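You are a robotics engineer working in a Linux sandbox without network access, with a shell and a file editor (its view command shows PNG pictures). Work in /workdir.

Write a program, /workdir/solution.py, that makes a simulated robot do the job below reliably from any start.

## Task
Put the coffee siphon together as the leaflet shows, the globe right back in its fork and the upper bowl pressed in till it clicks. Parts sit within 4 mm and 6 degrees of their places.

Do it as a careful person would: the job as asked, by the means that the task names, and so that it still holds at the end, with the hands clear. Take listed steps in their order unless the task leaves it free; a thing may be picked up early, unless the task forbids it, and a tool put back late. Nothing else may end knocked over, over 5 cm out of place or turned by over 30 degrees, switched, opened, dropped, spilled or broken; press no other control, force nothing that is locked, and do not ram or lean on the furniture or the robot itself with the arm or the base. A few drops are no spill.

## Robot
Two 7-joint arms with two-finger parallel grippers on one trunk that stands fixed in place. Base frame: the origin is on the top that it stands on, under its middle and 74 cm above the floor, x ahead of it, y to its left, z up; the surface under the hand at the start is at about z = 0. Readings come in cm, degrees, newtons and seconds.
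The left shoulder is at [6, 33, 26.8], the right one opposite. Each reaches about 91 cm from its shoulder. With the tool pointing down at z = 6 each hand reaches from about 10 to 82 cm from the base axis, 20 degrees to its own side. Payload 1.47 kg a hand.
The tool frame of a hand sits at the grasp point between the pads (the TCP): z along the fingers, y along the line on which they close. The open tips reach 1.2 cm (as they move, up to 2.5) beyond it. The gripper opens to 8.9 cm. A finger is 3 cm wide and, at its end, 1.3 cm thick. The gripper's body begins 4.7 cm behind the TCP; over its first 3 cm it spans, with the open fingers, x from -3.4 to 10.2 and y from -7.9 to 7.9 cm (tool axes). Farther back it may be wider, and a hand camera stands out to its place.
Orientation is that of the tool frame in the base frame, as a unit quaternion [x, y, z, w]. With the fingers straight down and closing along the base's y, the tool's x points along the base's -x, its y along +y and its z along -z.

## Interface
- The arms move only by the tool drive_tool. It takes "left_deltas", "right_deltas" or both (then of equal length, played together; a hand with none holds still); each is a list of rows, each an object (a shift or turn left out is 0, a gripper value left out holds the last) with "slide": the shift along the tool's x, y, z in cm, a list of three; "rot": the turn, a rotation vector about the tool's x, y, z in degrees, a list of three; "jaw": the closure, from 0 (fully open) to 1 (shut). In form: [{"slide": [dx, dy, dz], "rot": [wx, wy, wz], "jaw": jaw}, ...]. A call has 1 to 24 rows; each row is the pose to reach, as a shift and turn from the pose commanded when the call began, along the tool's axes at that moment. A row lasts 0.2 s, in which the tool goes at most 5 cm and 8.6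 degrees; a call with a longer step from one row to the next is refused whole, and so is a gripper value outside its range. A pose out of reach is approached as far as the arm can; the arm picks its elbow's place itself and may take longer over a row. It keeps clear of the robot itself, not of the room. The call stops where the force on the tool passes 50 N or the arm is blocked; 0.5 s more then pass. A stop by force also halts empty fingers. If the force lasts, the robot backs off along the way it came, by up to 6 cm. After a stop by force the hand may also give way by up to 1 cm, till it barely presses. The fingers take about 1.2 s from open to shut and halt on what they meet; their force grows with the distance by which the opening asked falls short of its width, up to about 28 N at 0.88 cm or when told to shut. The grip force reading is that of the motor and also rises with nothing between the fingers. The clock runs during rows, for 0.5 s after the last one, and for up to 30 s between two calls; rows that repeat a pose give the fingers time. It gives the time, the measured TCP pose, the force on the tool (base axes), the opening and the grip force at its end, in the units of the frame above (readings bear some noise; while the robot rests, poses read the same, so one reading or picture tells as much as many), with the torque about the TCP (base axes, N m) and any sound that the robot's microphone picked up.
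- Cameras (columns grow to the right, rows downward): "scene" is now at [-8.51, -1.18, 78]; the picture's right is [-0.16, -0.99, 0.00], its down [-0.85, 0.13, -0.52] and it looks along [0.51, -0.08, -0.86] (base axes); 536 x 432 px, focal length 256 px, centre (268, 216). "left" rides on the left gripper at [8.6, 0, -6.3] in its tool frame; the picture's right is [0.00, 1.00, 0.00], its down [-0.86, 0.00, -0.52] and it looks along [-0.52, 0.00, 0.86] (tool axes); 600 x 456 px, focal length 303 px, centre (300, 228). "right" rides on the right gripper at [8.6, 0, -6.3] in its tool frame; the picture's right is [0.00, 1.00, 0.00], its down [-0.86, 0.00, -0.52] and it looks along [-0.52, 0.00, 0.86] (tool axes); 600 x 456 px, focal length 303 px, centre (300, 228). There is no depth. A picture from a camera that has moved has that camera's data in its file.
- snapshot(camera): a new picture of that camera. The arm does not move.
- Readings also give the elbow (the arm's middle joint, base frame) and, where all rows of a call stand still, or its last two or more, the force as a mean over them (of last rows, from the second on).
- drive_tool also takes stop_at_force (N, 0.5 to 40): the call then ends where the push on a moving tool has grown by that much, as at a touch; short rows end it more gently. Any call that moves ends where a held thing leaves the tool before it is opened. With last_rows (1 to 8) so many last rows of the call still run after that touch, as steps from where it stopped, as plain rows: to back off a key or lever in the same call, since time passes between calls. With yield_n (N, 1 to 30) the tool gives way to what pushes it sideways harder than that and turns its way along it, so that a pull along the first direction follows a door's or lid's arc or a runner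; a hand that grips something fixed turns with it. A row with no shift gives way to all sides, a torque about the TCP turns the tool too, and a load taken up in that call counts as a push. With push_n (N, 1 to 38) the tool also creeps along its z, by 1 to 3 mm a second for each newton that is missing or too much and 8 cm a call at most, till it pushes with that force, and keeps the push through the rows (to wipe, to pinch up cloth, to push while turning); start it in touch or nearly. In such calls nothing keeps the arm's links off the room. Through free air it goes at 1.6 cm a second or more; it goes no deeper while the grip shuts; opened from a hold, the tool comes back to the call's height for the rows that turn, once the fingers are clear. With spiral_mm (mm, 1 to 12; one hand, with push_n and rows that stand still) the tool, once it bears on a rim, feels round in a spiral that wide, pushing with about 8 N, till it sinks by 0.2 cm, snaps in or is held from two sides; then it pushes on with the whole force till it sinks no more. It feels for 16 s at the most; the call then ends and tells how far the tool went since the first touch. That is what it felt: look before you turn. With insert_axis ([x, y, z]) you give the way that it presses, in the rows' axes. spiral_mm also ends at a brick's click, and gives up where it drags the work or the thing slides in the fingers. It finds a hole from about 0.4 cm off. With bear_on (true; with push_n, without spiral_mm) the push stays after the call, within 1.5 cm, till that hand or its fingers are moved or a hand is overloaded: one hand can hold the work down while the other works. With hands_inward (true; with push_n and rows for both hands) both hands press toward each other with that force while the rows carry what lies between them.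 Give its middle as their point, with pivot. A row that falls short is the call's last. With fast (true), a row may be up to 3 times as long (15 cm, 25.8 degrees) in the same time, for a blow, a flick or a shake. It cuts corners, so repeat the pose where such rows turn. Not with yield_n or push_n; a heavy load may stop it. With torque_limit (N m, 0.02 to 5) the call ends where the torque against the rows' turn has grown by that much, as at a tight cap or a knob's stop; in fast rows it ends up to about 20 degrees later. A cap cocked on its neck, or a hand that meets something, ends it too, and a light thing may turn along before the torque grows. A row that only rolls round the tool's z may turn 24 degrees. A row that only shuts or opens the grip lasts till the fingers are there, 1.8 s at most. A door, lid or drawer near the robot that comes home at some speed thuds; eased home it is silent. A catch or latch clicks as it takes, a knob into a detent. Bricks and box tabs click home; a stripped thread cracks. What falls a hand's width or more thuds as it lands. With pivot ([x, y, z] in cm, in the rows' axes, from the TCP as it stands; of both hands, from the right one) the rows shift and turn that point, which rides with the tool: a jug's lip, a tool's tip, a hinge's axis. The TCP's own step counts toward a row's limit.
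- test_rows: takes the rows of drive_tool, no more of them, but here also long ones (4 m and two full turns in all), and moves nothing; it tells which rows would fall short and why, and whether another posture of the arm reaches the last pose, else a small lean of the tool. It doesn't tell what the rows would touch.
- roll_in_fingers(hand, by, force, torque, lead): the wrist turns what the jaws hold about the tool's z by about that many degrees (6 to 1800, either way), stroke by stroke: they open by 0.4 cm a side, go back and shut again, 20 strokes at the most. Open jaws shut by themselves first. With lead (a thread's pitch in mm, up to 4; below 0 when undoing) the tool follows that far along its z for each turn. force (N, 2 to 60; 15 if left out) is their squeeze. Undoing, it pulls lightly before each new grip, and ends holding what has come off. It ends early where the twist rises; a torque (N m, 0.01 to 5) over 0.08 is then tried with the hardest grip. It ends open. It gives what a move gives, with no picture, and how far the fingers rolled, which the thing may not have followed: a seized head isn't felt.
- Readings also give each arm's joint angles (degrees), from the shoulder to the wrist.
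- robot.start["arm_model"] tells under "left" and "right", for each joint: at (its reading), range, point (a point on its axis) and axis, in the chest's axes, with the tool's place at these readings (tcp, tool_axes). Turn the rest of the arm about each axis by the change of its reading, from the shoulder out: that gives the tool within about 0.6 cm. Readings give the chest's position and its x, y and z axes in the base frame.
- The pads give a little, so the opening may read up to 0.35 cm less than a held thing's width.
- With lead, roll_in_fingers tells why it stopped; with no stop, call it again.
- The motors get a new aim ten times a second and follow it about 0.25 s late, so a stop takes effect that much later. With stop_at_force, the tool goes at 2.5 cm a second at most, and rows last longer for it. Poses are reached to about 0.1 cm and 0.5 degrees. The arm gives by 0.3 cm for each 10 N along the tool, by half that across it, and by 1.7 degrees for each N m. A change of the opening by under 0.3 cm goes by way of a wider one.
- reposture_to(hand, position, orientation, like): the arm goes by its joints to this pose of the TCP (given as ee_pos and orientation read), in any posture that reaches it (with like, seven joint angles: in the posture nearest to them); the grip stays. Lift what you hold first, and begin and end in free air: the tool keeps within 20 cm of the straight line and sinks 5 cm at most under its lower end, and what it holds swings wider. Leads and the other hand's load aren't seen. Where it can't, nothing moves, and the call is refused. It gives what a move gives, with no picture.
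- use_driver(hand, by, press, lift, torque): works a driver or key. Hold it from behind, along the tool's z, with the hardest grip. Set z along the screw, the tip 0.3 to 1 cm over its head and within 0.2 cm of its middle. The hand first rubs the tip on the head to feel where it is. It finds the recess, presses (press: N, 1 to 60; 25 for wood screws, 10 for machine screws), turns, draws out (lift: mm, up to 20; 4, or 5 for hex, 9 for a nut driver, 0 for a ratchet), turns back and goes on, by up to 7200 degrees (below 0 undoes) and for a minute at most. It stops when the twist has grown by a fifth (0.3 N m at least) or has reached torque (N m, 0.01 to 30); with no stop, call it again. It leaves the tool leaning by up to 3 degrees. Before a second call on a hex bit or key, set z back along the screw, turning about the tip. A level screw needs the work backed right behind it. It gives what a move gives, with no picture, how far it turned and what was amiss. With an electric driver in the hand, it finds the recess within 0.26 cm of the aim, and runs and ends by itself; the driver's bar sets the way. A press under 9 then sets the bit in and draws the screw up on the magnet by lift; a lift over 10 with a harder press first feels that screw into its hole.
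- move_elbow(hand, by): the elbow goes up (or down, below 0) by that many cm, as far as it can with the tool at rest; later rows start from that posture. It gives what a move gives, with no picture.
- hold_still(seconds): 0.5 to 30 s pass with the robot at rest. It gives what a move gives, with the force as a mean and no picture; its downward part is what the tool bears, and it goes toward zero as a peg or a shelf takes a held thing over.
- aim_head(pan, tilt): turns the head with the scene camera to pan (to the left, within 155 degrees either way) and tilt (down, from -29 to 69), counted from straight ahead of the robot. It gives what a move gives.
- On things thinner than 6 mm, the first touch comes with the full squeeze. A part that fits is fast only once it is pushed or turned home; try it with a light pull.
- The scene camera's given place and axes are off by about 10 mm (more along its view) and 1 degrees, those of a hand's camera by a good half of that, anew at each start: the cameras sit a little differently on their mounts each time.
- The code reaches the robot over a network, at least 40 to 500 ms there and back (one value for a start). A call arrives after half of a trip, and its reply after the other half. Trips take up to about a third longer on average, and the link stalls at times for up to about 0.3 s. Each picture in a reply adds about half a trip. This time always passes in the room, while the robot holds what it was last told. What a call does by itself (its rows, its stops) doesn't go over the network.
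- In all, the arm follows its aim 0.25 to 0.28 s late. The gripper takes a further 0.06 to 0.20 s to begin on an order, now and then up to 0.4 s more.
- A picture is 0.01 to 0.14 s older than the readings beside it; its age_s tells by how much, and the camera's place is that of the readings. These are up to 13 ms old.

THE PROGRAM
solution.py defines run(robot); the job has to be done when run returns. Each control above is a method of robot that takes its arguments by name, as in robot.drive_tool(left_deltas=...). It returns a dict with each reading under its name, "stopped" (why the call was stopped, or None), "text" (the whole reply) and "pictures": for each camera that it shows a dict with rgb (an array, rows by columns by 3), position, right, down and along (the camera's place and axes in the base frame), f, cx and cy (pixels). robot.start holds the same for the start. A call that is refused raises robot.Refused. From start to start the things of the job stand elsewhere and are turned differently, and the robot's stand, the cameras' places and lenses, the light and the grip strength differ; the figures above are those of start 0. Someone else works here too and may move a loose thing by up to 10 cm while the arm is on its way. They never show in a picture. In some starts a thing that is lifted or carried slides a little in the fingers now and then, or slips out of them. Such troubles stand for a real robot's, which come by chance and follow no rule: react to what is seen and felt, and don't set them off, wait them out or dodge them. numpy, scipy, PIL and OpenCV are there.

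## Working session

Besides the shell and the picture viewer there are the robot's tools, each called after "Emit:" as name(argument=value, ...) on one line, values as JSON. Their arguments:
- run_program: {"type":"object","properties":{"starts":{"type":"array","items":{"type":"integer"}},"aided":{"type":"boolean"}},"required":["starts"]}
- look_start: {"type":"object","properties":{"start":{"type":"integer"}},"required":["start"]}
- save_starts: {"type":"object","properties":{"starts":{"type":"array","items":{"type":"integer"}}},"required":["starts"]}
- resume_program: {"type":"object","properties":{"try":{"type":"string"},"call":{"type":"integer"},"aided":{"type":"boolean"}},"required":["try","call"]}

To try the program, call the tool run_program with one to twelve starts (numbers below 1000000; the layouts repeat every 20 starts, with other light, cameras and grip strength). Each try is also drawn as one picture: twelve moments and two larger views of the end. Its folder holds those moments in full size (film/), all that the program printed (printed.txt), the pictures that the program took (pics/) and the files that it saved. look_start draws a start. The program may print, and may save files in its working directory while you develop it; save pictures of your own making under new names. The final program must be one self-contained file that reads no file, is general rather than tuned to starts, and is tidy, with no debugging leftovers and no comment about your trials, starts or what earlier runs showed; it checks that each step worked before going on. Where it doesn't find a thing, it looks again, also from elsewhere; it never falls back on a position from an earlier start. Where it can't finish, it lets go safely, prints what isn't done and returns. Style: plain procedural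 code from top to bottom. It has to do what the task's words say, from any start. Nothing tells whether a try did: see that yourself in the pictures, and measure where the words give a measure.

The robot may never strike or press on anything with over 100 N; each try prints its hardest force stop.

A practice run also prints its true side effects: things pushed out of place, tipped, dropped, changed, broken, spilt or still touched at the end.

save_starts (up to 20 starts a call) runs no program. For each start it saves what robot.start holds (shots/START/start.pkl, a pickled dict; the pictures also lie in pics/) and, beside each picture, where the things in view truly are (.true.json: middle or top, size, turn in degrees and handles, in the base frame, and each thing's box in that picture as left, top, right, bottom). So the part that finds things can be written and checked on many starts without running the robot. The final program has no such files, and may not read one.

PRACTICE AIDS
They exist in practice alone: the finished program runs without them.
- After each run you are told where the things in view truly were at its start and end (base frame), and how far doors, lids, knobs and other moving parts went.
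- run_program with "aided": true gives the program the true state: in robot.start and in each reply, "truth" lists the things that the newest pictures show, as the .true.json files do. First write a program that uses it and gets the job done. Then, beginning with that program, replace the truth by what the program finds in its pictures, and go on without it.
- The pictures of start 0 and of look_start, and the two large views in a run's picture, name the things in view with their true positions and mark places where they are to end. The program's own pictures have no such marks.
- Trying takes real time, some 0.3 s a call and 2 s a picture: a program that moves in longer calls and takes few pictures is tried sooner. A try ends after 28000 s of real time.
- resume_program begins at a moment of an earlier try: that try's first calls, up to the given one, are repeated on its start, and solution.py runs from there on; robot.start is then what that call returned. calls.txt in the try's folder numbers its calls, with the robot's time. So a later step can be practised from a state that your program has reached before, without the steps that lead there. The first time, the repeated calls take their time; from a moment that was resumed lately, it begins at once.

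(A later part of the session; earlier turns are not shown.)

```bash
cd /workdir; cat src/d_fit.py src/d_search.py
```

```text
# ---------------------------------------------------------------- fitting shapes to the edges in pictures

FIRM = 1e-3
CAMERA_SLACK = {"scene": (1.5, 1.5, 2, 1.5, 1.5, 1.5), "left": (0.7, 0.7, 0.7, 0.8, 0.8, 0.8),
                "right": (0.7, 0.7, 0.7, 0.8, 0.8, 0.8)}


def as_picture(camera, shot):
    """What is kept of a shot: the image, the camera, and the robot's parts that hide things in it."""
    pose = shift(*shot["position"])
    pose[:3, :3] = Rotation.from_matrix(np.array([shot["right"], shot["down"], shot["along"]]).T).as_matrix()
    hiding = [MAST[:-1] if camera in HANDS else MAST[:-7] * [1, 1, 1, 0.7]]
    for hand in HANDS:
        balls = finger_balls(opening(hand)) if hand == camera else hand_balls(opening(hand))
        hiding += [moved(tool_pose(hand), balls[balls[:, 3] > 0] + [0, 0, 0, 0.35]), column_balls(hand),
                   arm_balls(*chain(hand, joints(hand)))[0]]
    return {"camera": camera, "pose": pose, "f": shot["f"], "centre": np.array([shot["cx"], shot["cy"]]) - 0.5,
            "image": cv2.GaussianBlur(shot["rgb"].astype(np.float32), (0, 0), 0.6), "hiding": np.concatenate(hiding)}


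def camera_pose(picture):
    return picture["pose"] @ from_twist(state["errors"][picture["camera"]])


def project(picture, points):
    """Pixels of points, and the points in the camera's frame."""
    local = apply(inverse(camera_pose(picture)), points)
    return picture["centre"] + picture["f"] * local[..., :2] / np.maximum(local[..., 2:], 0.5), local


def in_picture(picture, points, border=6):
    pixels, local = project(picture, points)
    size = np.array(picture["image"].shape[1::-1])
    return (pixels > border).all(-1) & (pixels < size - 1 - border).all(-1) & (local[..., 2] > 2)


def in_sight(eye, points, things, balls, start=0.3):
    """Which points neither the opaque parts of the things nor the balls hide from the eye (or eyes)."""
    way, length = unit(eye - points), np.linalg.norm(eye - points, axis=1)
    along = way @ balls[:, :3].T - np.sum(way * points, 1)[:, None]
    squared = np.sum(balls[:, :3] ** 2, 1) - 2 * points @ balls[:, :3].T + np.sum(points ** 2, 1)[:, None]
    seen = ~((squared - along ** 2 < balls[:, 3] ** 2) & (along > 0) & (along < length[:, None] - 1)).any(1)
    gone, busy = np.full(len(points), float(start)), np.flatnonzero(seen)
    for _ in range(22):
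        if not len(busy):
            break
        d = distance(things, points[busy] + way[busy] * gone[busy, None], 1.5, opaque_only=True)
        seen[busy[d < -0.02]] = False
        gone[busy] += np.maximum(d, 0.25)
        busy = busy[(d >= -0.02) & (gone[busy] < np.minimum(length[busy] - 2, 40))]
    return seen


def outline(name, T, eye):
    """Indices of the edge samples that a thing turns toward an eye."""
    edges = SHAPES[name]["edges"]
    facing = np.einsum("nkj,nj->nk", edges[:, 2:], apply(inverse(T), eye[None]) - edges[:, 0]) > 0
    sharp = np.sum(edges[:, 2] * edges[:, 3], 1) < 0.5
    return np.flatnonzero((facing[:, 0] != facing[:, 1]) | (facing.all(1) & sharp))


def contours(pictures, name, things):
    """For each picture, the indices of a thing's edge samples that show in it."""
    points, eyes, found = apply(things[name], SHAPES[name]["edges"][:, 0]), [], []
    for picture in pictures:
        eye = camera_pose(picture)[:3, 3]
        index = outline(name, things[name], eye)
        index = index[in_picture(picture, points[index])]
        found.append(index[in_sight(eye, points[index], {}, picture["hiding"])])
        eyes.append(np.tile(eye, (len(found[-1]), 1)))
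    seen = in_sight(np.concatenate(eyes), points[np.concatenate(found)], things, np.zeros((0, 4)))
    return [index[part] for index, part in zip(found, np.split(seen, np.cumsum([len(i) for i in found])))]


def find_edges(picture, name, T, index, reach):
    """For each edge sample: how far across the edge the picture shows it, how clearly, and the way across.

    Offsets are in pixels, or in coarser steps where the thing is close.
    """
    edges = SHAPES[name]["edges"][index]
    points, turned = apply(T, edges[:, 0]), edges[:, 1:] @ T[:3, :3].T
    pixels, local = project(picture, points)
    along = project(picture, points + 0.35 * turned[:, 0])[0] - pixels
    zoom = np.maximum(picture["f"] / local[:, 2:] / 13, 1)
    spacing, along = np.linalg.norm(along, axis=1), unit(along) * zoom
    across = along[:, ::-1] * [1, -1]
    outward = project(picture, points + 0.1 * (turned[:, 1] + turned[:, 2]))[0] - pixels
    across *= np.where(np.sum(across * outward, 1) < 0, -1, 1)[:, None]
    steps = np.arange(-reach - 2, reach + 2.01, 0.5)
    profile = 0
    for offset in (-1.5, 0, 1.5):
        at = (pixels + offset * along)[:, None] + steps[:, None] * across[:, None]
        profile = profile + cv2.remap(picture["image"], at.astype(np.float32), None, cv2.INTER_LINEAR,
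                                      borderMode=cv2.BORDER_REPLICATE) / 3
    level = profile.mean((1, 2))[:, None] + 20
    slope = profile[:, 4:-2] - profile[:, 2:-4]
    facing = np.einsum("nkj,nj->nk", turned[:, 1:], camera_pose(picture)[:3, 3] - points) > 0
    colour = SHAPES[name]["colour"][index, None]
    unlikely = (colour == DARK) & (facing[:, :1] != facing[:, 1:]) & (slope.sum(2) < 0)
    strength = np.linalg.norm(slope, axis=2) * np.where(unlikely, 0.4, 1)
    line = np.linalg.norm(profile[:, 3:-3] - (profile[:, :-6] + profile[:, 6:]) / 2, axis=2)
    strength = np.where(colour == GLASS, line, strength) / level
    middle = strength[:, 1:-1]
    peaks = (middle >= strength[:, :-2]) & (middle >= strength[:, 2:])
    k = np.argmax(peaks * np.sqrt(middle) * np.exp(-0.7 * (steps[4:-4] / reach) ** 2), 1)
    rows = np.arange(len(k))
    a, b, c = (strength[rows, k + i] for i in range(3))
    offset = steps[4:-4][k] + np.clip(0.25 * (c - a) / np.maximum(2 * b - a - c, 1e-6), -0.5, 0.5)
    clarity = peaks[rows, k] * b ** 2 / (b ** 2 + 0.07 ** 2)
    share = np.minimum(spacing / 4, 1) * np.where(colour[:, 0] == GLASS, 0.5, 1)
    pull = np.c_[across, -np.sum(across * local[:, :2], 1) / local[:, 2]] * picture["f"] / local[:, 2:] / zoom ** 2
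    return offset, clarity, share, pull, points, local


def fit(pictures, things, loose, reaches=(6, 4, 3, 2, 2), cameras=()):
    """Move the loose things, and mend the named cameras' errors, till the edges match the pictures.

    loose: for each name a frame, and how far the thing may shift and turn along that frame's axes.
    In each picture an outline may also lie a little aside, or be a little too wide.
    Returns the poses and, for each loose thing, the share of its edges found and how many were looked for.
    """
    first, things, names = dict(things), dict(things), list(loose)
    slack = np.concatenate([loose[n][1] for n in names] + [CAMERA_SLACK[c] for c in cameras])
    x = np.concatenate([np.zeros(6 * len(names))] + [state["errors"][c] for c in cameras])
    for round_no, reach in enumerate(reaches):
        if round_no % 3 == 0:
            samples = {name: contours(pictures, name, things) for name in names}
        groups = []
        for name in names:
            for picture, index in zip(pictures, samples[name]):
                if len(index) < 5:
                    continue
                offset, clarity, share, pull, points, local = find_edges(picture, name, things[name], index, reach)
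                frame, k = loose[name][0], 6 * names.index(name)
                g = pull @ camera_pose(picture)[:3, :3].T @ frame[:3, :3]
                J = np.zeros((len(index), len(x) + 3))
                J[:, k:k + 6] = np.c_[g, np.radians(np.cross(apply(inverse(frame), points) - x[k:k + 3], g))]
                if picture["camera"] in cameras:
                    k = 6 * (len(names) + cameras.index(picture["camera"]))
                    J[:, k:k + 6] = -np.c_[pull, np.radians(np.cross(local, pull))]
                J[:, -3:] = np.c_[0.4 * unit(pull[:, :2]), np.full(len(index), 0.4)]
                groups.append({"name": name, "J": J, "offset": offset, "left": offset,
                               "weight": clarity * share, "share": share.sum()})
        step = np.zeros(len(x))
        for scale in np.geomspace(reach / 2, max(reach / 5, 0.5), 4):
            H, b = np.diag(slack ** -2.0), -x / slack ** 2
            for group in groups:
                weighted = group["J"].T * (group["weight"] / (1 + (group["left"] / scale) ** 2) ** 2 / (2 * scale) ** 2)
                A = weighted @ np.c_[group["J"], group["offset"]]
                group["own"] = np.linalg.solve(A[-3:, -4:-1] + np.eye(3), A[-3:])
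                A = A[:-3] - A[:-3, -4:-1] @ group["own"]
                H, b = H + A[:, :-4], b + A[:, -1]
            step = np.linalg.solve(H, b)
            for group in groups:
                own = group["own"][:, -1] - group["own"][:, :-4] @ step
                group["left"] = group["offset"] - group["J"] @ np.r_[step, own]
        x = x + step
        for k, name in enumerate(names):
            things[name] = loose[name][0] @ from_twist(x[6 * k:6 * k + 6]) @ inverse(loose[name][0]) @ first[name]
        for k, camera in enumerate(cameras, len(names)):
            state["errors"][camera] = x[6 * k:6 * k + 6]
    support = {}
    for name in names:
        own = [group for group in groups if group["name"] == name]
        sought = sum(group["share"] for group in own)
        support[name] = sum(g["weight"] @ np.exp(-g["left"] ** 2 / 1.3) for g in own) / max(sought, 1), sought
    return things, support


def centre_of(name, T):
    return apply(T, np.mean(SHAPES[name]["box"], 0)[None])[0]


def on_table(name, T, scale=1.0):
    """The ways in which a thing that stands or lies somewhere can be off its pose."""
    frame = shift(*centre_of(name, T)) @ turn(z=np.degrees(np.arctan2(T[1, 2], T[0, 2])))
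    if T[2, 2] < 0.995:
        return frame, np.array([1.5, 1.5, 0.3, FIRM, 4, 10]) * scale
    return frame, np.array([1.5, 1.5, FIRM, FIRM, FIRM, 8 if name in FIXTURES else FIRM]) * scale


def adrift(name, T, cm, degrees):
    """The ways in which a part can be off its pose where nothing is known to hold it."""
    return T @ shift(*np.mean(SHAPES[name]["box"], 0)), np.array([cm, cm, cm, degrees, degrees, FIRM])


# ---------------------------------------------------------------- searching pictures for things

CELL = 0.5
AREA = (-45, 95, -90, 90)

# The share of a thing's edges that pictures have to show for it to count as seen.
ENOUGH = {"stand": 0.5, "rest": 0.46, "leaflet": 0.36, "burner": 0.5, "globe": 0.42, "bowl": 0.37, "rod": 0.36,
          "lid": 0.52}

# The tilts at which each thing can rest on the table, the usual one first.
TILTS = {"stand": [0], "rest": [0], "burner": [0, 90, 138], "globe": [0, 102], "bowl": [79], "rod": [93],
         "lid": [0, 135]}


def resting(name, tilt):
    """A thing's pose when it rests at this tilt on the table, with its middle over the origin."""
    T = turn(y=tilt)
    low = apply(T, SHAPES[name]["edges"][:, 0])[:, 2].min()
    return shift(-centre_of(name, T)[0] * (tilt != 0), 0, -low) @ T


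def colour_maps(picture):
    """How dark, warm, pale, glassy and white each pixel is against the table, and whether it counts."""
    if "maps" not in picture:
        image = picture["image"] + 2
        counts = np.ones(image.shape[:2], np.float32)
        pixels, local = project(picture, picture["hiding"][:, :3])
        for pixel, depth, r in zip(pixels, local[:, 2], picture["hiding"][:, 3]):
            if depth > r and abs(pixel).max() < 3000:
                cv2.circle(counts, pixel.round().astype(int).tolist(), int(1.1 * picture["f"] * r / depth), 0, -1)
        table = np.stack(np.meshgrid(np.arange(-5, 60.0), np.arange(-35, 25.0), [0]), -1).reshape(-1, 3)
        u, v = project(picture, table[in_picture(picture, table)])[0].astype(int).T
        plain = image[v, u][counts[v, u] > 0]
        image = image / np.median(plain if len(plain) > 150 else image[counts >= counts.max()], 0)
        level = image.mean(2)
        chroma = cv2.GaussianBlur((image[..., 0] - image[..., 2]) / (3 * level), (0, 0), 1)
        warm = np.clip((chroma - 0.07) / 0.06, 0, 1)
        dark = np.clip((0.9 - level) / 0.35, 0, 1) * (1 - warm)
        pale = np.clip((chroma - 0.012) / 0.015, 0, 1) * (1 - warm) * np.clip((level - 0.5) / 0.2, 0, 1)
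        pale = cv2.morphologyEx(pale, cv2.MORPH_CLOSE, np.ones((9, 9)))
        line = np.clip(abs(level - cv2.medianBlur(level, 5)) / 0.04, 0, 1)
        white = np.clip(level / cv2.morphologyEx(level, cv2.MORPH_OPEN, np.ones((15, 15))) / 0.2 - 5.4, 0, 1) * (1 - warm)
        white *= level > 0.9
        picture["maps"] = [m.astype(np.float32) * counts for m in (dark, warm, pale, line, white)], counts
    return picture["maps"]


def seen_from_above(pictures, colour, z, area):
    """A colour's share at this height over the area, as a mean over the pictures."""
    x, y = np.meshgrid(np.arange(area[0], area[1], CELL), np.arange(area[2], area[3], CELL))
    total, weight = np.zeros(x.shape, np.float32), np.full(x.shape, 0.7, np.float32)
    for picture in pictures:
        (maps, counts), M = colour_maps(picture), inverse(camera_pose(picture))[:3]
        K = np.array([[picture["f"], 0, picture["centre"][0]], [0, picture["f"], picture["centre"][1]], [0, 0, 1]])
        plane = M @ [[CELL, 0, area[0]], [0, CELL, area[2]], [0, 0, z], [0, 0, 1]]
        ahead = M[2, 0] * x + M[2, 1] * y + M[2, 2] * z + M[2, 3] > 3
        for target, source in ((total, maps[colour]), (weight, counts)):
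            target += ahead * cv2.warpPerspective(source, K @ plane, x.shape[::-1],
                                                  flags=cv2.INTER_LINEAR | cv2.WARP_INVERSE_MAP)
    return total / weight


def pattern(name, T):
    """Points that tell a thing by their colour from above: (points, colours, weights)."""
    inset = {"stand": 0.8, "rest": 0.8, "globe": 0.45, "rod": 0.4}.get(name, 0.6)
    index = outline(name, T, np.array([0, 0, 1000.0]))
    edges, colours = SHAPES[name]["edges"][index], SHAPES[name]["colour"][index]
    points = apply(T, edges[:, 0])
    outward = unit((edges[:, 2] + edges[:, 3]) @ T[:3, :3].T * [1, 1, 0])
    keep = in_sight(points + 100 * UP, points + 0.1 * outward, {name: T}, np.zeros((0, 4))) & (colours != STEEL)
    keep &= in_sight(points - 100 * UP, points + 0.8 * outward, {name: T}, np.zeros((0, 4)))
    _, spaced = np.unique(np.round(points[keep] / (1.4 * inset)), axis=0, return_index=True)
    marks = []
    for point, way, colour in zip(points[keep][spaced], outward[keep][spaced], colours[keep][spaced]):
        if colour == GLASS:
            marks += [(point, GLASS, 1), (point + 2 * inset * way, GLASS, -0.5), (point - inset * way, DARK, -0.3)]
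        else:
            marks += [(point - inset * way, colour, 1), (point + (0.4 + inset) * way, colour, -0.9)]
    return [np.array(column) for column in zip(*marks)]


def guesses(pictures, name, count):
    """Likely poses of a thing, from the colours in the pictures."""
    rim, layers, found = 28, {}, []
    wide = np.array(AREA) + np.array([-1, 1, -1, 1]) * rim * CELL
    for pose in [resting(name, tilt) for tilt in TILTS[name]]:
        points, colours, weights = pattern(name, pose)
        keys = [(colour, round(z)) for colour, z in zip(colours, points[:, 2])]
        for key in set(keys) - set(layers):
            layers[key] = seen_from_above(pictures, *key, wide)
        rows, cols = np.array(layers[keys[0]].shape) - 2 * rim
        turns = range(0, 360, 10) if name in FIXTURES or pose[2, 2] < 0.99 else [0]
        scores = np.zeros((len(turns), rows, cols), np.float32)
        for score, angle in zip(scores, turns):
            cells = np.round(apply(turn(z=angle), points)[:, :2] / CELL).astype(int) + rim
            for (i, j), key, weight in zip(cells, keys, weights / weights[weights > 0].sum()):
                cv2.scaleAdd(layers[key][j:j + rows, i:i + cols], weight, score, score)
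        for _ in range(count):
            k, j, i = np.unravel_index(scores.argmax(), scores.shape)
            found.append((scores[k, j, i], shift(AREA[0] + i * CELL, AREA[2] + j * CELL) @ turn(z=turns[k]) @ pose))
            scores[np.arange(k - 2, k + 3) % len(turns), max(j - 5, 0):j + 6, max(i - 5, 0):i + 6] = -1
    return sorted(found, key=lambda guess: -guess[0])[:count]


def leaflet_guesses(pictures):
    """Likely poses of the leaflet's easel: those whose silhouette covers most of what is pale."""
    corners = np.array([(x, y, z) for x, z in ((-9.65, 0), (9.65, 0), (-5.4, 26.6)) for y in (-21, 21)], float)
    gains = [cv2.resize(1.6 * maps[PALE] - 0.6 * counts, None, fx=1 / 8, fy=1 / 8, interpolation=cv2.INTER_AREA)
             for maps, counts in map(colour_maps, pictures)]

    def cover(places):
        poses, total = np.array([shift(x, y) @ turn(z=a) for x, y, a in places]), np.zeros(len(places))
        for picture, gain in zip(pictures, gains):
            pixels = np.clip(project(picture, apply(poses, corners))[0], -8000, 8000).round().astype(np.int32)
            for k, polygon in enumerate(pixels):
                total[k] += np.vdot(cv2.fillConvexPoly(0 * gain, cv2.convexHull(polygon), 1, shift=3), gain)
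        return total, poses

    x0, x1, y0, y1 = AREA
    grid, found = np.mgrid[x0:x1:10, y0:y1:10, 0:360:30].reshape(3, -1).T, []
    best = grid[np.argsort(-cover(grid)[0])[:3]]
    for place in np.r_[best, best + [0, 0, 180]]:
        for size in np.geomspace(4, 0.7, 9):
            near = place + size * np.mgrid[-1:2, -1:2, -2:3:2].reshape(3, -1).T
            total, poses = cover(near)
            place = near[total.argmax()]
        found.append((total.max(), poses[total.argmax()]))
    return sorted(found, key=lambda guess: -guess[0])


def clashes(name, T):
    """Whether a thing at this pose would stick in another one or in the robot."""
    points = apply(T, thing_balls(name)[:, :3])
    balls = np.r_[MAST[:3], column_balls("left"), column_balls("right")]
    inside = distance(surroundings(name, "unseen"), points, 1.0, opaque_only=True) < -0.3
    return inside.mean() > 0.08 or balls_gap(np.c_[points, np.zeros(len(points))], balls) < -2.5


def can_rest(name, T):
    """Whether a part at this pose would lie on the table as it does by itself, or lean on something."""
    points, tilt = apply(T, SHAPES[name]["edges"][::3, 0]), angle_between(T[:3, 2], UP)
    low, posts = points[:, 2].min(), np.r_[MAST[:3], column_balls("left"), column_balls("right")]
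    gap = min(distance(surroundings(name, "unseen"), points, 1.0).min(), balls_gap(np.c_[points, 0 * points[:, 0]], posts))
    return low > -0.6 and (gap < 0.8 or (low < 0.6 and min(abs(tilt - t) for t in TILTS[name] + [180]) < 8))


def recognise(pictures, name, candidates, cameras=(), stricter=0.0):
    """Fit the candidate poses of a thing to the pictures and keep the best, if it is good enough."""
    errors, best, enough = dict(state["errors"]), None, ENOUGH[name] + stricter
    reaches = (16, 12, 8, 6, 4, 3, 2) if name == "leaflet" else (10, 7, 5, 3, 2, 2)
    for T in candidates:
        state["errors"] = dict(errors)
        things, support = fit(pictures, {**surroundings("unseen"), name: T}, {name: on_table(name, T, 2)},
                              reaches, cameras)
        if name in PARTS and support[name][0] < enough + 0.15:
            propped = fit(pictures, things, {name: adrift(name, things[name], 1.5, 12)}, reaches)
            if propped[1][name][0] > support[name][0] + 0.1 and can_rest(name, propped[0][name]):
                things, support = propped
        share, sought = support[name]
        share *= sought / (sought + 10)
        if sought > 40 and share > (best[0] if best else enough) and (name in FIXTURES or can_rest(name, things[name])):
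            best = share, things[name], state["errors"]
            if share > enough + 0.22 + stricter:
                break
    state["errors"] = best[2] if best else errors
    state["things"].pop(name, None)
    if best:
        state["things"][name] = best[1]
    return bool(best)


def find(pictures, name, hints, cameras=()):
    """Search the pictures for a thing, at the hinted poses or resting anywhere. Tells whether it is there."""
    if name == "rod" and "rest" in state["things"]:
        if recognise(pictures, name, [state["things"]["rest"] @ turn(z=a) @ ROD_IN_REST for a in (0, 180)]):
            return True
    found = leaflet_guesses(pictures) if name == "leaflet" else guesses(pictures, name, 12)
    likely = [T for score, T in found if score > 0.4 * found[0][0] and not clashes(name, T)]
    return recognise(pictures, name, hints + likely[:6], cameras)


def any_way_round(pictures, name, middle):
    """The poses about a point, out of all ways round, whose edges the pictures match best."""
    ranked, things = [], surroundings("unseen")
    for tilt in range(0, 181, 30):
        count = max(1, round(10 * np.sin(np.radians(tilt))))
        for a in np.arange(count) * 360 / count:
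            T = turn(z=a) @ resting(name, tilt)
            T = shift(*middle[:2], max(middle[2] - centre_of(name, T)[2] - 0.7, 0)) @ T
            fitted, support = fit(pictures, {**things, name: T}, {name: adrift(name, T, 2, 20)}, (16, 12, 8, 5, 3))
            ranked.append((support[name][0] - 0.2 * (not can_rest(name, fitted[name])), fitted[name]))
    return [T for _, T in sorted(ranked, key=lambda entry: -entry[0])[:4]]
```

```bash
cd /workdir; cat src/f_plan.py src/g_look.py
```

```text
# ---------------------------------------------------------------- ways to take a part and to put it in

HOST = {"burner": "stand", "globe": "stand", "bowl": "globe", "rod": "bowl", "lid": "bowl"}
SEAT = {"burner": BASE_TOP, "globe": FORK_TOP - COLLAR_LOW, "bowl": GLOBE_TOP - BOWL_SEAT,
        "rod": BOWL_RIM - ROD_SUNK - ROD_TOP, "lid": BOWL_RIM - LID_SEAT}

# The hand's angle from the vertical as it sets the burner under the fork, with its camera underneath or on top.
UNDER_FORK = (49, -73)


def grip(width, height, inset, tilt, cost=0.0, final=True):
    """A hold across a part's axis, whose point at this height lies inset from the fingertips.

    tilt: the hand's angle from the axis, above 0 with its camera underneath.
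    final: whether the part can be put in with this hold, and not only be moved on the table.
    """
    pose = shift(z=height) @ turn(y=tilt) @ turn(x=180) @ shift(z=inset - tip_depth(width))
    return {"width": width, "pose": pose, "cost": cost, "final": final}


GRIPS = {
    "burner": [grip(4.9, 2.5, 0.9, 42, 0.5), grip(4.9, 2.45, 0.85, -66)]
    + [grip(4.9, 1.9, 1.0, t, abs(t) / 30, final=False) for t in (0, -25, 25, -50, 50)]
    + [grip(4.9, 1.7, 1.0, t, 2.5, final=False) for t in (-138, -115, -90, 90, 115, 138)],
    "globe": [grip(4.92, 10.9, 1.0, 0)] + [grip(4.92, 11.2, 0.95, t, 5) for t in (-20, 20)]
    + [grip(4.92, 11.55, 0.9, t, 7) for t in (-85, -60, 60, 85)]
    + [grip(4.92, 10.5, 1.2, t, 6, final=False) for t in (-80, -55, 55, 80)]
    + [grip(7.76, 3.8, 1.1, t, 7, final=False) for t in (-135, -110, -85, -62, 62, 85, 110, 135)],
    "bowl": [grip(5.84, 15.2, 1.5, t, abs(abs(t) - 80) / 40) for t in (-95, -75, -55, 55, 75, 95)]
    + [grip(5.84, 17.3, 1.2, t, 2.5) for t in (-90, -70, 70, 90)]
    + [grip(3.1, 7.5, 0.75, t, 1, final=False) for t in (-105, -90, -70, 70, 90, 105)]
    + [grip(1.16, 6.0, 0.8, t, 2.5, final=False) for t in (-90, 90)]
    + [grip(1.16, 4.5, 0.7, t, 3.5, final=False) for t in (-70, 70)],
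    "rod": [grip(1.3, 11.8, 0.9, 0)] + [grip(1.3, 12.0, 0.8, t, 5) for t in (-25, 25)]
    + [grip(1.3, 12.2, 0.5, t, 6) for t in (-92, 92)]
    + [grip(2.0, height, inset, side * t, 7, final=False) for side in (-1, 1) for height, inset, t in (
        (5.3, 0.9, 93), (4.6, 0.4, 68), (6.0, 0.4, 118), (3.9, -0.2, 48), (6.7, -0.2, 138))],
    "lid": [grip(1.78, 2.5, 0.9, 0)] + [grip(1.78, 2.8, 0.7, t, 5) for t in (-20, 20)]
    + [grip(6.16, 1.9, 0.8, t, 7) for t in (-95, -80, 80, 95)] + [grip(6.16, 0.8, 0.7, 150, 7, final=False)],
}


def seat(name):
    """Where a part belongs, with the x axis of the stand."""
    host = state["things"][HOST[name]]
    z = host[:3, 2]
    y = unit(np.cross(z, state["things"]["stand"][:3, 0]))
    T = host.copy()
    T[:3, :3] = np.array([np.cross(y, z), y, z]).T
    return T @ shift(z=SEAT[name])


def is_due(name):
    """Whether all parts that come before this one are in place."""
    return set(PARTS[:PARTS.index(name)]) <= set(state["done"])


def between(poses, counts):
    """A path through the poses with so many steps from each to the next."""
    out = [poses[0]]
    for a, b, n in zip(poses, poses[1:], counts):
        d = to_twist(inverse(a) @ b)
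        out += [a @ from_twist(d * k / n) for k in range(1, n + 1)]
    return np.array(out)


def hold_on(T, tool):
    """The tool's pose on a part, with the part's frame spun about its axis as in the grips."""
    hold = inverse(T) @ tool
    return turn(z=-np.degrees(np.arctan2(hold[0, 1], -hold[1, 1]))) @ hold


def way_in(name, hold, spin):
    """Four poses of a part on its way to where it is let go. hold is the tool's pose on the part."""
    T, spun = seat(name), turn(z=spin)
    if name == "burner":
        tilt = np.degrees(np.arctan2(-hold[0, 2], -hold[2, 2]))
        side, angle = np.sign(tilt), np.clip(UNDER_FORK[int(tilt < 0)] - tilt, -14, 14)
        lean = shift(2.3 * np.sign(angle)) @ turn(y=angle) @ shift(-2.3 * np.sign(angle))
        return np.array([T @ spun @ shift(side * x, 0, z) @ lean for x, z in ((6, 5), (4, 0.9), (0, 0.9), (0, 0))])
    if name == "globe":
        return np.array([T @ shift(x, 0, z) @ spun for x, z in ((8, 4), (7.5, 0.35), (-0.07, 0.35), (-0.07, 0))])
    fingers_on_rim = ROD_SUNK + ROD_TOP - apply(hold, finger_balls(1.3)[:, :3])[:, 2].min()
    heights = {"bowl": (13, 11, 2.5, 0), "rod": (15.5, 14, 6, fingers_on_rim + 0.35), "lid": (6, 3, 1.2, 0)}[name]
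    return np.array([T @ shift(z=z) @ spun for z in heights])


def way_out(name, tool, far):
    """Where the open hand draws back to from a part that it has put in."""
    if name == "burner":
        return shift(*(-far * unit(tool[:3, 2] * [1, 1, 0]) + UP)) @ tool
    return shift(z=0.5) @ tool @ shift(z=-far)


def squeeze_cost(gap):
    return 2.5 * np.maximum(1.2 - gap, 0) ** 2 + 0.2 * np.maximum(3 - gap, 0)


def ways_to_put(name, hold, width, spins=None):
    """Tool paths that put a part in and leave it, as (cost, path, spin)."""
    things, found = surroundings(name), []
    strangers = surroundings(*PARTS[:PARTS.index(name) + 1], "stand")
    balls, load = hand_balls(width + 0.8), thing_balls(name)
    for spin in spins or np.arange(0, 360, 7.5 if name == "burner" else 15):
        poses = way_in(name, hold, spin) @ hold
        for first, far in ((poses[0], 7), (shift(z=2) @ poses[1], 4.5)):
            path = between([first, *poses[1:], way_out(name, poses[-1], far)], (2, 4, 1, 3))
            palm = world_gap(moved(path, PALM), things).min()
            if palm < 0.35 or world_gap(moved(path, balls), things).min() < 0.03:
                continue
            gap = min(palm, world_gap(moved(path[:8] @ inverse(hold), load), strangers).min())
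            if gap > 0.35:
                found.append((squeeze_cost(gap) + (7 - far) / 2, path, spin))
                break
    return found


def ways_to_push():
    """Tool paths on which shut fingertips come up to the globe's collar from before the fork, as (cost, path)."""
    globe, fingers, found = state["things"]["globe"], finger_balls(0), []
    tips = fingers[(fingers[:, 3] == 0) & (fingers[:, 2] > tip_depth(0) - 1.2), :3]
    for bearing, tilt, roll in product(range(-120, 121, 30), (30, 45, 65, 90), range(0, 360, 90)):
        tool = turn(z=bearing) @ turn(y=tilt) @ turn(x=180) @ turn(z=roll)
        points = apply(tool, tips)
        lead = points[points[:, 0] < points[:, 0].min() + 0.15].mean(0)
        for z in (-0.9, -0.4, 0.5):
            touch = globe @ shift(*[COLLAR_RADIUS, 0, GLOBE_TOP + z] - lead) @ tool
            near = shift(*globe[:3, 0]) @ touch
            path = np.array([near @ shift(z=-6), near @ shift(z=-3), near, touch])
            gap = min(world_gap(moved(path, hand_balls(0)), surroundings("globe")).min(),
                      world_gap(moved(path[:3], hand_balls(0)), {"globe": globe}).min())
            if gap > 0.3 and world_gap(moved(touch[None], fingers), {"globe": globe})[0] < 0.3:
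                found.append((squeeze_cost(gap) + squeeze_cost(world_gap(moved(path, PALM), surroundings()).min() - 0.7)
                              + abs(bearing) / 45, path))
                break
    return found


def own_side_first(hand, ways):
    """The ways, with more cost on those in which the wrist crosses over into the other arm's view."""
    side = 1 if hand == "left" else -1
    return [(cost + 2 * max(side * path[7][1, 2], 0), path, spin) for cost, path, spin in ways]


def natural_tilts(name):
    """The tilts at which a part can be set down: its usual one, and those not far from the one that it has now."""
    tilt = angle_between(state["things"][name][:3, 2], UP)
    return [t for t in TILTS[name] if t == TILTS[name][0] or -55 < t - tilt < 18]


def settled(name, T):
    """The pose in which a part that is let go on the table comes to rest."""
    tilt = min(TILTS[name], key=lambda t: abs(t - angle_between(T[:3, 2], UP)))
    return shift(*centre_of(name, T)[:2]) @ turn(z=np.degrees(np.arctan2(T[1, 2], T[0, 2]))) @ resting(name, tilt)


def free_spots(name, tilt, count):
    """Poses at this tilt in which a part stands on free table, the roomiest and nearest first."""
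    pose, near = resting(name, tilt), state["things"][name][:2, 3]
    sides_in = -ConvexHull(state["table"]).equations
    grid = np.mgrid[6:80:3, -54:55:3].reshape(2, -1).T
    grid = grid[(grid @ sides_in[:, :2].T + sides_in[:, 2]).min(1) > 2]
    turned = np.array([turn(z=a) @ pose for a in (range(0, 360, 30) if tilt else [0])])
    poses = np.concatenate([shift(x, y) @ turned for x, y in grid])
    points = apply(poses, thing_balls(name)[::5, :3])
    inside = (points[..., :2] @ sides_in[:, :2].T + sides_in[:, 2]).min((1, 2))
    posts = np.array([MAST[0], column_balls("left")[0], column_balls("right")[0]])
    from_posts = np.linalg.norm(points[:, :, None, :2] - posts[:, :2], axis=-1).min((1, 2)) - 10
    gap = distance(surroundings(name, "unseen"), points.reshape(-1, 3), 9).reshape(len(poses), -1).min(1)
    room = np.min([gap, from_posts, 3 * inside + 4, 0 * gap + 9], 0)
    worth = room - np.linalg.norm(poses[:, :2, 3] - near, axis=1) / 20
    spots = []
    for pose in poses[[i for i in np.argsort(-worth) if room[i] > 1]]:
        if all(np.linalg.norm(pose[:3, 3] - s[:3, 3]) + angle_between(pose[:3, 2], s[:3, 2]) / 10 > 8 for s in spots):
            spots.append(pose)
            if len(spots) == count:
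                break
    return spots


def ways_to_set_down(name, hold, width, spots):
    """Tool paths that set a part down at one of the spots and leave it, as (cost, path, spot)."""
    things, found, balls = surroundings(name, "unseen"), [], hand_balls(width + 1.0)
    for k, spot in enumerate(spots):
        tools = np.array([spot @ turn(z=spin) @ hold for spin in range(0, 360, 15)])
        for tool in tools[(tools[:, 2, 2] < 0.12) & (abs(tools[:, 2, 1]) < 0.3)]:
            path = between([shift(z=9) @ tool, tool, shift(z=1) @ tool @ shift(z=-7)], (3, 2))
            if world_gap(moved(path, balls), things).min() > 0.15:
                found.append((squeeze_cost(world_gap(moved(path, PALM), things).min()) + 0.4 * k + 4 * abs(tool[2, 1]),
                              path, spot))
    return found


def ways_clear(name, T, tool, balls):
    """The shortest ways by which a hand gets a part that it holds clear of the others, as (cost, poses)."""
    things, load, found = surroundings(name), thing_balls(name), []
    at_first = np.minimum(distance(things, apply(T, load[:, :3])) - 0.15, 0.4)
    floor = -3.0 if at_first.min() < -0.6 and T[2, 2] > 0.8 else np.minimum(at_first, 0.4)
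    ahead = T[:3, 2] if T[2, 2] < 0.9 else state["things"]["stand"][:3, 0]
    height = 14 if name in ("bowl", "rod") and T[2, 3] > 7.5 else 8
    for far in (0, 2, 4, 6, 8, 11, 14):
        for a in np.arctan2(ahead[1], ahead[0]) + np.arange(8 if far else 1) * np.pi / 4:
            x, y = far * np.cos(a), far * np.sin(a)
            moves = between([np.eye(4), shift(z=0.5), shift(x, y, 0.5), shift(x, y, height)], (1, 6, 6))
            gaps = distance(things, apply(moves @ T, load[:, :3]).reshape(-1, 3)).reshape(len(moves), -1)
            if (gaps >= floor).all() and world_gap(moved(moves @ tool, balls), things).min() > 0.15:
                found.append((0.3 * far + squeeze_cost(gaps[8:].min()) / 3 * bool(far), moves[[1, 7, 13]] @ tool))
        if found:
            break
    return found


def ways_to_take(name, T, hold):
    """Tool paths that take a thing and lift it, as (cost, path, opening on the way there)."""
    things, found = surroundings(name), []
    shut = hand_balls(hold["width"])
    level = np.degrees(np.arctan2(T[2, 1], T[2, 0]))
    tools = np.array([T @ turn(z=level + spin) @ hold["pose"] for spin in range(0, 360, 15)])
    tools[:, 2, 3] += np.clip(0.21 - world_gap(moved(tools, shut), {}), 0, 0.35)
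    tools = tools[tools[:, 2, 2] < (0.1 if T[2, 3] > 10 else -0.2)]
    for tool in tools[world_gap(moved(tools, shut), things) > 0.2] if len(tools) else []:
        best = None
        for extra, before in [(e, b) for e in (2.6, 1.2) for b in (tool @ shift(z=-7), shift(z=7) @ tool)]:
            width = min(hold["width"] + extra, OPEN)
            balls = moved(between([before, tool], [5]), hand_balls(width))
            gap = world_gap(balls, things).min()
            cost = squeeze_cost(gap) + (2.6 - extra) * 0.7
            if gap > 0.2 and (not best or cost < best[0] - 0.05) and world_gap(balls[:-1], {name: T}).min() > 0.2:
                best = cost, before, width
        roll = abs(np.degrees(np.arcsin(tool[2, 1])))
        for cost, poses in ways_clear(name, T, tool, shut) if best else []:
            found.append((best[0] + cost + roll / 15 + hold["cost"],
                          between([best[1], tool, *poses], (2, 1, 3, 2)), best[2]))
    return found


def best_postures(hand, ways, things, tries=8):
    """The ways that the arm can follow, as (cost, way, postures), the best first."""
    if not ways:
        return []
    ranked = rank_postures(hand, np.array([way[1] for way in ways]), things, joints(hand), tries)
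    return sorted([(cost + ways[i][0], ways[i], q) for cost, i, q in ranked], key=lambda entry: entry[0])


def plans_to_take(name, T, spots=None):
    """Ways to take a part so that the same hand can put it in, or set it down at one of the spots.

    Each is (cost, hand, hold, way, postures), and the best comes first.
    """
    plans = []
    for hold in sorted(GRIPS[name], key=lambda hold: hold["cost"]):
        if (spots is None and not hold["final"]) or (plans and plans[0][0] < hold["cost"] + 2):
            continue
        takes = ways_to_take(name, T, hold)
        if not takes:
            continue
        if spots is None:
            onward = ways_to_put(name, hold["pose"], hold["width"])
        else:
            onward = ways_to_set_down(name, hold["pose"], hold["width"], spots)
        for hand in HANDS:
            ends = best_postures(hand, onward, surroundings(name))
            if ends:
                spare = ends[min(3, len(ends) - 1)][0] + 2 / len(ends)
                spare += state["failed"].count((name, hand, hold["width"]))
                plans += [(cost + spare, hand, hold, way, q)
                          for cost, way, q in best_postures(hand, takes, surroundings())[:3]]
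        plans.sort(key=lambda plan: plan[0])
    return plans


# ---------------------------------------------------------------- looking

# For the left hand, and mirrored for the right: the point aimed at, the camera's lean, bearing and roll.
OVERVIEWS = (((50, 0), 15, 135, 90), ((42, 20), 12, 60, 180), ((22, 0), 20, 45, 260))
SEARCH_ORDER = ("burner", "lid", "globe", "bowl", "rod")
CLOSE_REACHES = (8, 6, 4, 3, 2, 2)

# The space that is kept clear of while things are being looked for; this pose lowers it to the height of a part.
ONLY_PARTS_UNSEEN = shift(z=-15)

# How far aside a part may seem to sit. The globe can be pushed back; the others are centred by their seats.
ASIDE = {"burner": 0.45, "globe": 1.0, "bowl": 0.55, "rod": 0.5, "lid": 0.45}


def look_round(hand, marks, count, seen_from, distances=(24, 32, 42), leans=(45, 60, 72)):
    """Pictures by one hand's camera from different sides, on which the marks show.

    seen_from: the directions of earlier pictures, to which those of the new ones are added.
    """
    point, pictures = marks.mean(0), []
    balls = np.r_[MAST, arm_balls(*chain(other(hand), joints(other(hand))))[0], column_balls("left"),
                  column_balls("right"), moved(tool_pose(other(hand)), PALM[PALM[:, 3] > 0])]
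    poses = np.concatenate([view_poses(point, d, leans, range(0, 360, 20), range(0, 360, 45)) for d in distances])
    poses = poses.reshape(-1, 8, 4, 4)
    ways = (poses[:, 0] @ CAMERA)[:, :3, 3] - point
    shown = in_sight(np.repeat(point + ways, len(marks), 0), np.tile(marks, (len(ways), 1)),
                     surroundings("unseen"), balls, 3.3).reshape(len(ways), -1).mean(1)
    for _ in range(count):
        sameness = np.max([0 * shown] + [(unit(ways[:, :2]) @ unit(way[:2])) ** 2 for way in seen_from[-2:]], 0)
        order = np.argsort(0.4 * sameness + np.linalg.norm(ways, axis=1) / 100 - shown)
        if not any(go_to_one_of(hand, poses[group].reshape(-1, 4, 4))
                   for group in np.split(order, [6, 12, 20, 30, 42, 58, 80, 110])):
            break
        pictures.append(look(hand))
        seen_from.append(pictures[-1]["pose"][:3, 3] - point)
    return pictures


def axis_marks(T, low, high):
    return apply(T, np.linspace(low, high, 5)[:, None] * UP)


def look_closely(marks, count, distances=(24, 32, 42)):
    """Pictures of the marks from different sides, by the nearer hand and, if need be, by the other one."""
    pictures, seen_from = [], []
    for hand in sorted(free_hands(), key=lambda hand: np.linalg.norm(column_balls(hand)[0, :2] - marks[0, :2])):
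        if len(pictures) < count:
            pictures += look_round(hand, marks, count - len(pictures), seen_from, distances)
            park(hand)
    return pictures


def seat_marks(name):
    return axis_marks(seat(name), 0, SHAPES[name]["box"][1][2])


def creep():
    """How far the globe hangs out from the back of its fork."""
    return (inverse(state["things"]["stand"]) @ state["things"]["globe"])[0, 3]


def follow_globe(pictures):
    """Measure where the globe hangs in its fork, and let the parts that are in place go along."""
    loose = {"stand": (state["things"]["stand"], np.array([0.3, 0.3, 0.1, FIRM, FIRM, 1])),
             "globe": (state["things"]["globe"], np.array([0.4, 0.4, 0.1, FIRM, FIRM, FIRM]))}
    things, support = fit(pictures, surroundings("unseen"), loose, CLOSE_REACHES)
    if all(share > ENOUGH[name] and sought > 50 for name, (share, sought) in support.items()):
        state["things"]["stand"] = things["stand"]
        aside = shift(*(inverse(things["stand"]) @ things["globe"])[:2, 3])
        for name in sorted(state["done"], key=PARTS.index):
            state["things"][name] = seat(name) @ aside if name == "globe" else seat(name)


def in_place(pictures, name):
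    """Measure a part that has been put in. Tells whether it sits in its place; None if it doesn't show."""
    place = seat(name)
    things, support = fit(pictures, {**surroundings("unseen"), name: place}, {name: adrift(name, place, 0.5, 4)},
                          CLOSE_REACHES)
    share, sought = support[name]
    if sought < 20:
        return None
    off = centre_of(name, things[name]) - centre_of(name, place)
    good = bool(share > 0.75 * ENOUGH[name] and np.hypot(*off[:2]) < ASIDE[name] and abs(off[2]) < 0.38
                and angle_between(things[name][:3, 2], UP) < 5)
    if good:
        state["things"][name] = shift(*off[:2] * (name == "globe")) @ place
    return good


def check_done(pictures):
    """A part no longer counts as done where the pictures, and then a closer look, show it out of its place."""
    for name in sorted(state["done"], key=PARTS.index):
        if in_place(pictures, name) is False and in_place(look_closely(seat_marks(name), 3), name) is False:
            print(f"The {name} is out of its place.")
            state["done"].remove(name)
            state["doubted"].add(name)


def overview(swing):
    """Pictures of the whole table from the head and from both hands, whose bearings are swung by so much."""
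    call("aim_head", pan=0, tilt=62)
    pictures = [look(camera) for camera in CAMERA_SLACK]
    for hand in free_hands():
        side = 1 if hand == "left" else -1
        for (x, y), lean, bearing, roll in OVERVIEWS:
            rolls = [90 + side * (roll + d) for d in (-20, 0, 20)]
            if go_to_one_of(hand, view_poses((x, side * y, 0), 54 + 12 * ("bowl" in state["done"]),
                                             [lean + abs(swing) / 6], [side * (bearing + swing)], rolls)):
                pictures.append(look(hand))
        if state["done"] and "stand" in state["things"]:
            pictures += look_round(hand, axis_marks(state["things"]["stand"], 4, 8 * len(state["done"])), 1,
                                   [p["pose"][:3, 3] - state["things"]["stand"][:3, 3] for p in pictures[-4:-3]],
                                   distances=(42, 50), leans=(40, 50))
        park(hand)
    return pictures


def examine(pictures, name, last):
    """Look closely where a part seems to be, or was last, and find it there whichever way round it is."""
    places, visited = [state["things"][name]] if name in state["things"] else [], []
    places += [T for _, T in guesses(pictures, name, 12) if not clashes(name, T)][:3] + last
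    for T in places:
        middle = centre_of(name, T)
        if any(np.linalg.norm(middle - earlier) < 5 for earlier in visited):
            continue
        visited.append(middle)
        close = look_closely(middle[None], 3)
        if len(close) > 1:
            recognise(close, name, [T] + any_way_round(close, name, middle), stricter=0.08)
        if name in state["things"]:
            if (is_due(name) and np.linalg.norm((state["things"][name] - seat(name))[:3, 3]) < 1
                    and (name != "bowl" or clicked()) and in_place(close, name)):
                state["done"].append(name)
            return


def find_parts(pictures, thoroughly):
    """Find the parts that are neither in place nor in hand; those in doubt also from close by."""
    loose = [name for name in SEARCH_ORDER if name not in state["done"] and name not in (state["held"] or ())[1:2]]
    last = {name: [state["things"][name]] if name in state["things"] else [] for name in loose}
    for name in loose:
        if last[name] and (name in state["doubted"] or not recognise(pictures, name, last[name])):
            state["things"].pop(name, None)
            state["doubted"].add(name)
    for name in loose:
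        if name not in state["things"]:
            find(pictures, name, last[name] + ([seat(name)] if name in state["doubted"] and is_due(name) else []))
    for name in loose:
        if name in state["doubted"] or (thoroughly and name not in state["things"]):
            examine(pictures, name, last[name])
        if name in state["things"]:
            state["doubted"].discard(name)


def survey():
    """Find every thing anew, and learn the cameras' errors the first time. What is hidden stays where it was."""
    cameras, pictures, troubles = () if state["table"] else tuple(CAMERA_SLACK), [], len(state["troubles"])
    state["doubted"] -= set(FIXTURES)
    before = surroundings("unseen", *state["doubted"])
    for swing in (0, 60):
        state["things"]["unseen"] = np.eye(4)
        pictures += overview(swing + troubles * 25 % 50 - 10 * bool(troubles))
        for name in FIXTURES:
            if not (name in state["things"] and recognise(pictures, name, [state["things"][name]])):
                find(pictures, name, [], cameras if name != "leaflet" else ())
        if "stand" not in state["things"]:
            continue
        if "leaflet" in state["things"]:
            state["things"]["unseen"] = ONLY_PARTS_UNSEEN
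        for name in sorted(state["done"], key=PARTS.index):
            state["things"][name] = seat(name)
        check_done(pictures)
        find_parts(pictures, thoroughly=swing > 0)
        if set(state["things"]) >= {*FIXTURES, *PARTS}:
            break
    state["things"] = {**before, **surroundings("unseen")}
    if "stand" not in state["things"]:
        raise Trouble("the stand is nowhere to be seen")
    if cameras:
        loose = {name: on_table(name, T) for name, T in surroundings("leaflet").items()}
        state["things"] = fit(pictures, state["things"], loose, (5, 4, 3, 2, 2), cameras)[0]
        feet = [apply(T, thing_balls(name)[:, :3]) for name, T in state["things"].items()]
        feet = np.concatenate(feet + [column_balls(hand)[:, :3] for hand in HANDS] + [[[0, 0, 0]]])
        state["table"] = feet[feet[:, 2] < 1, :2].tolist()
```

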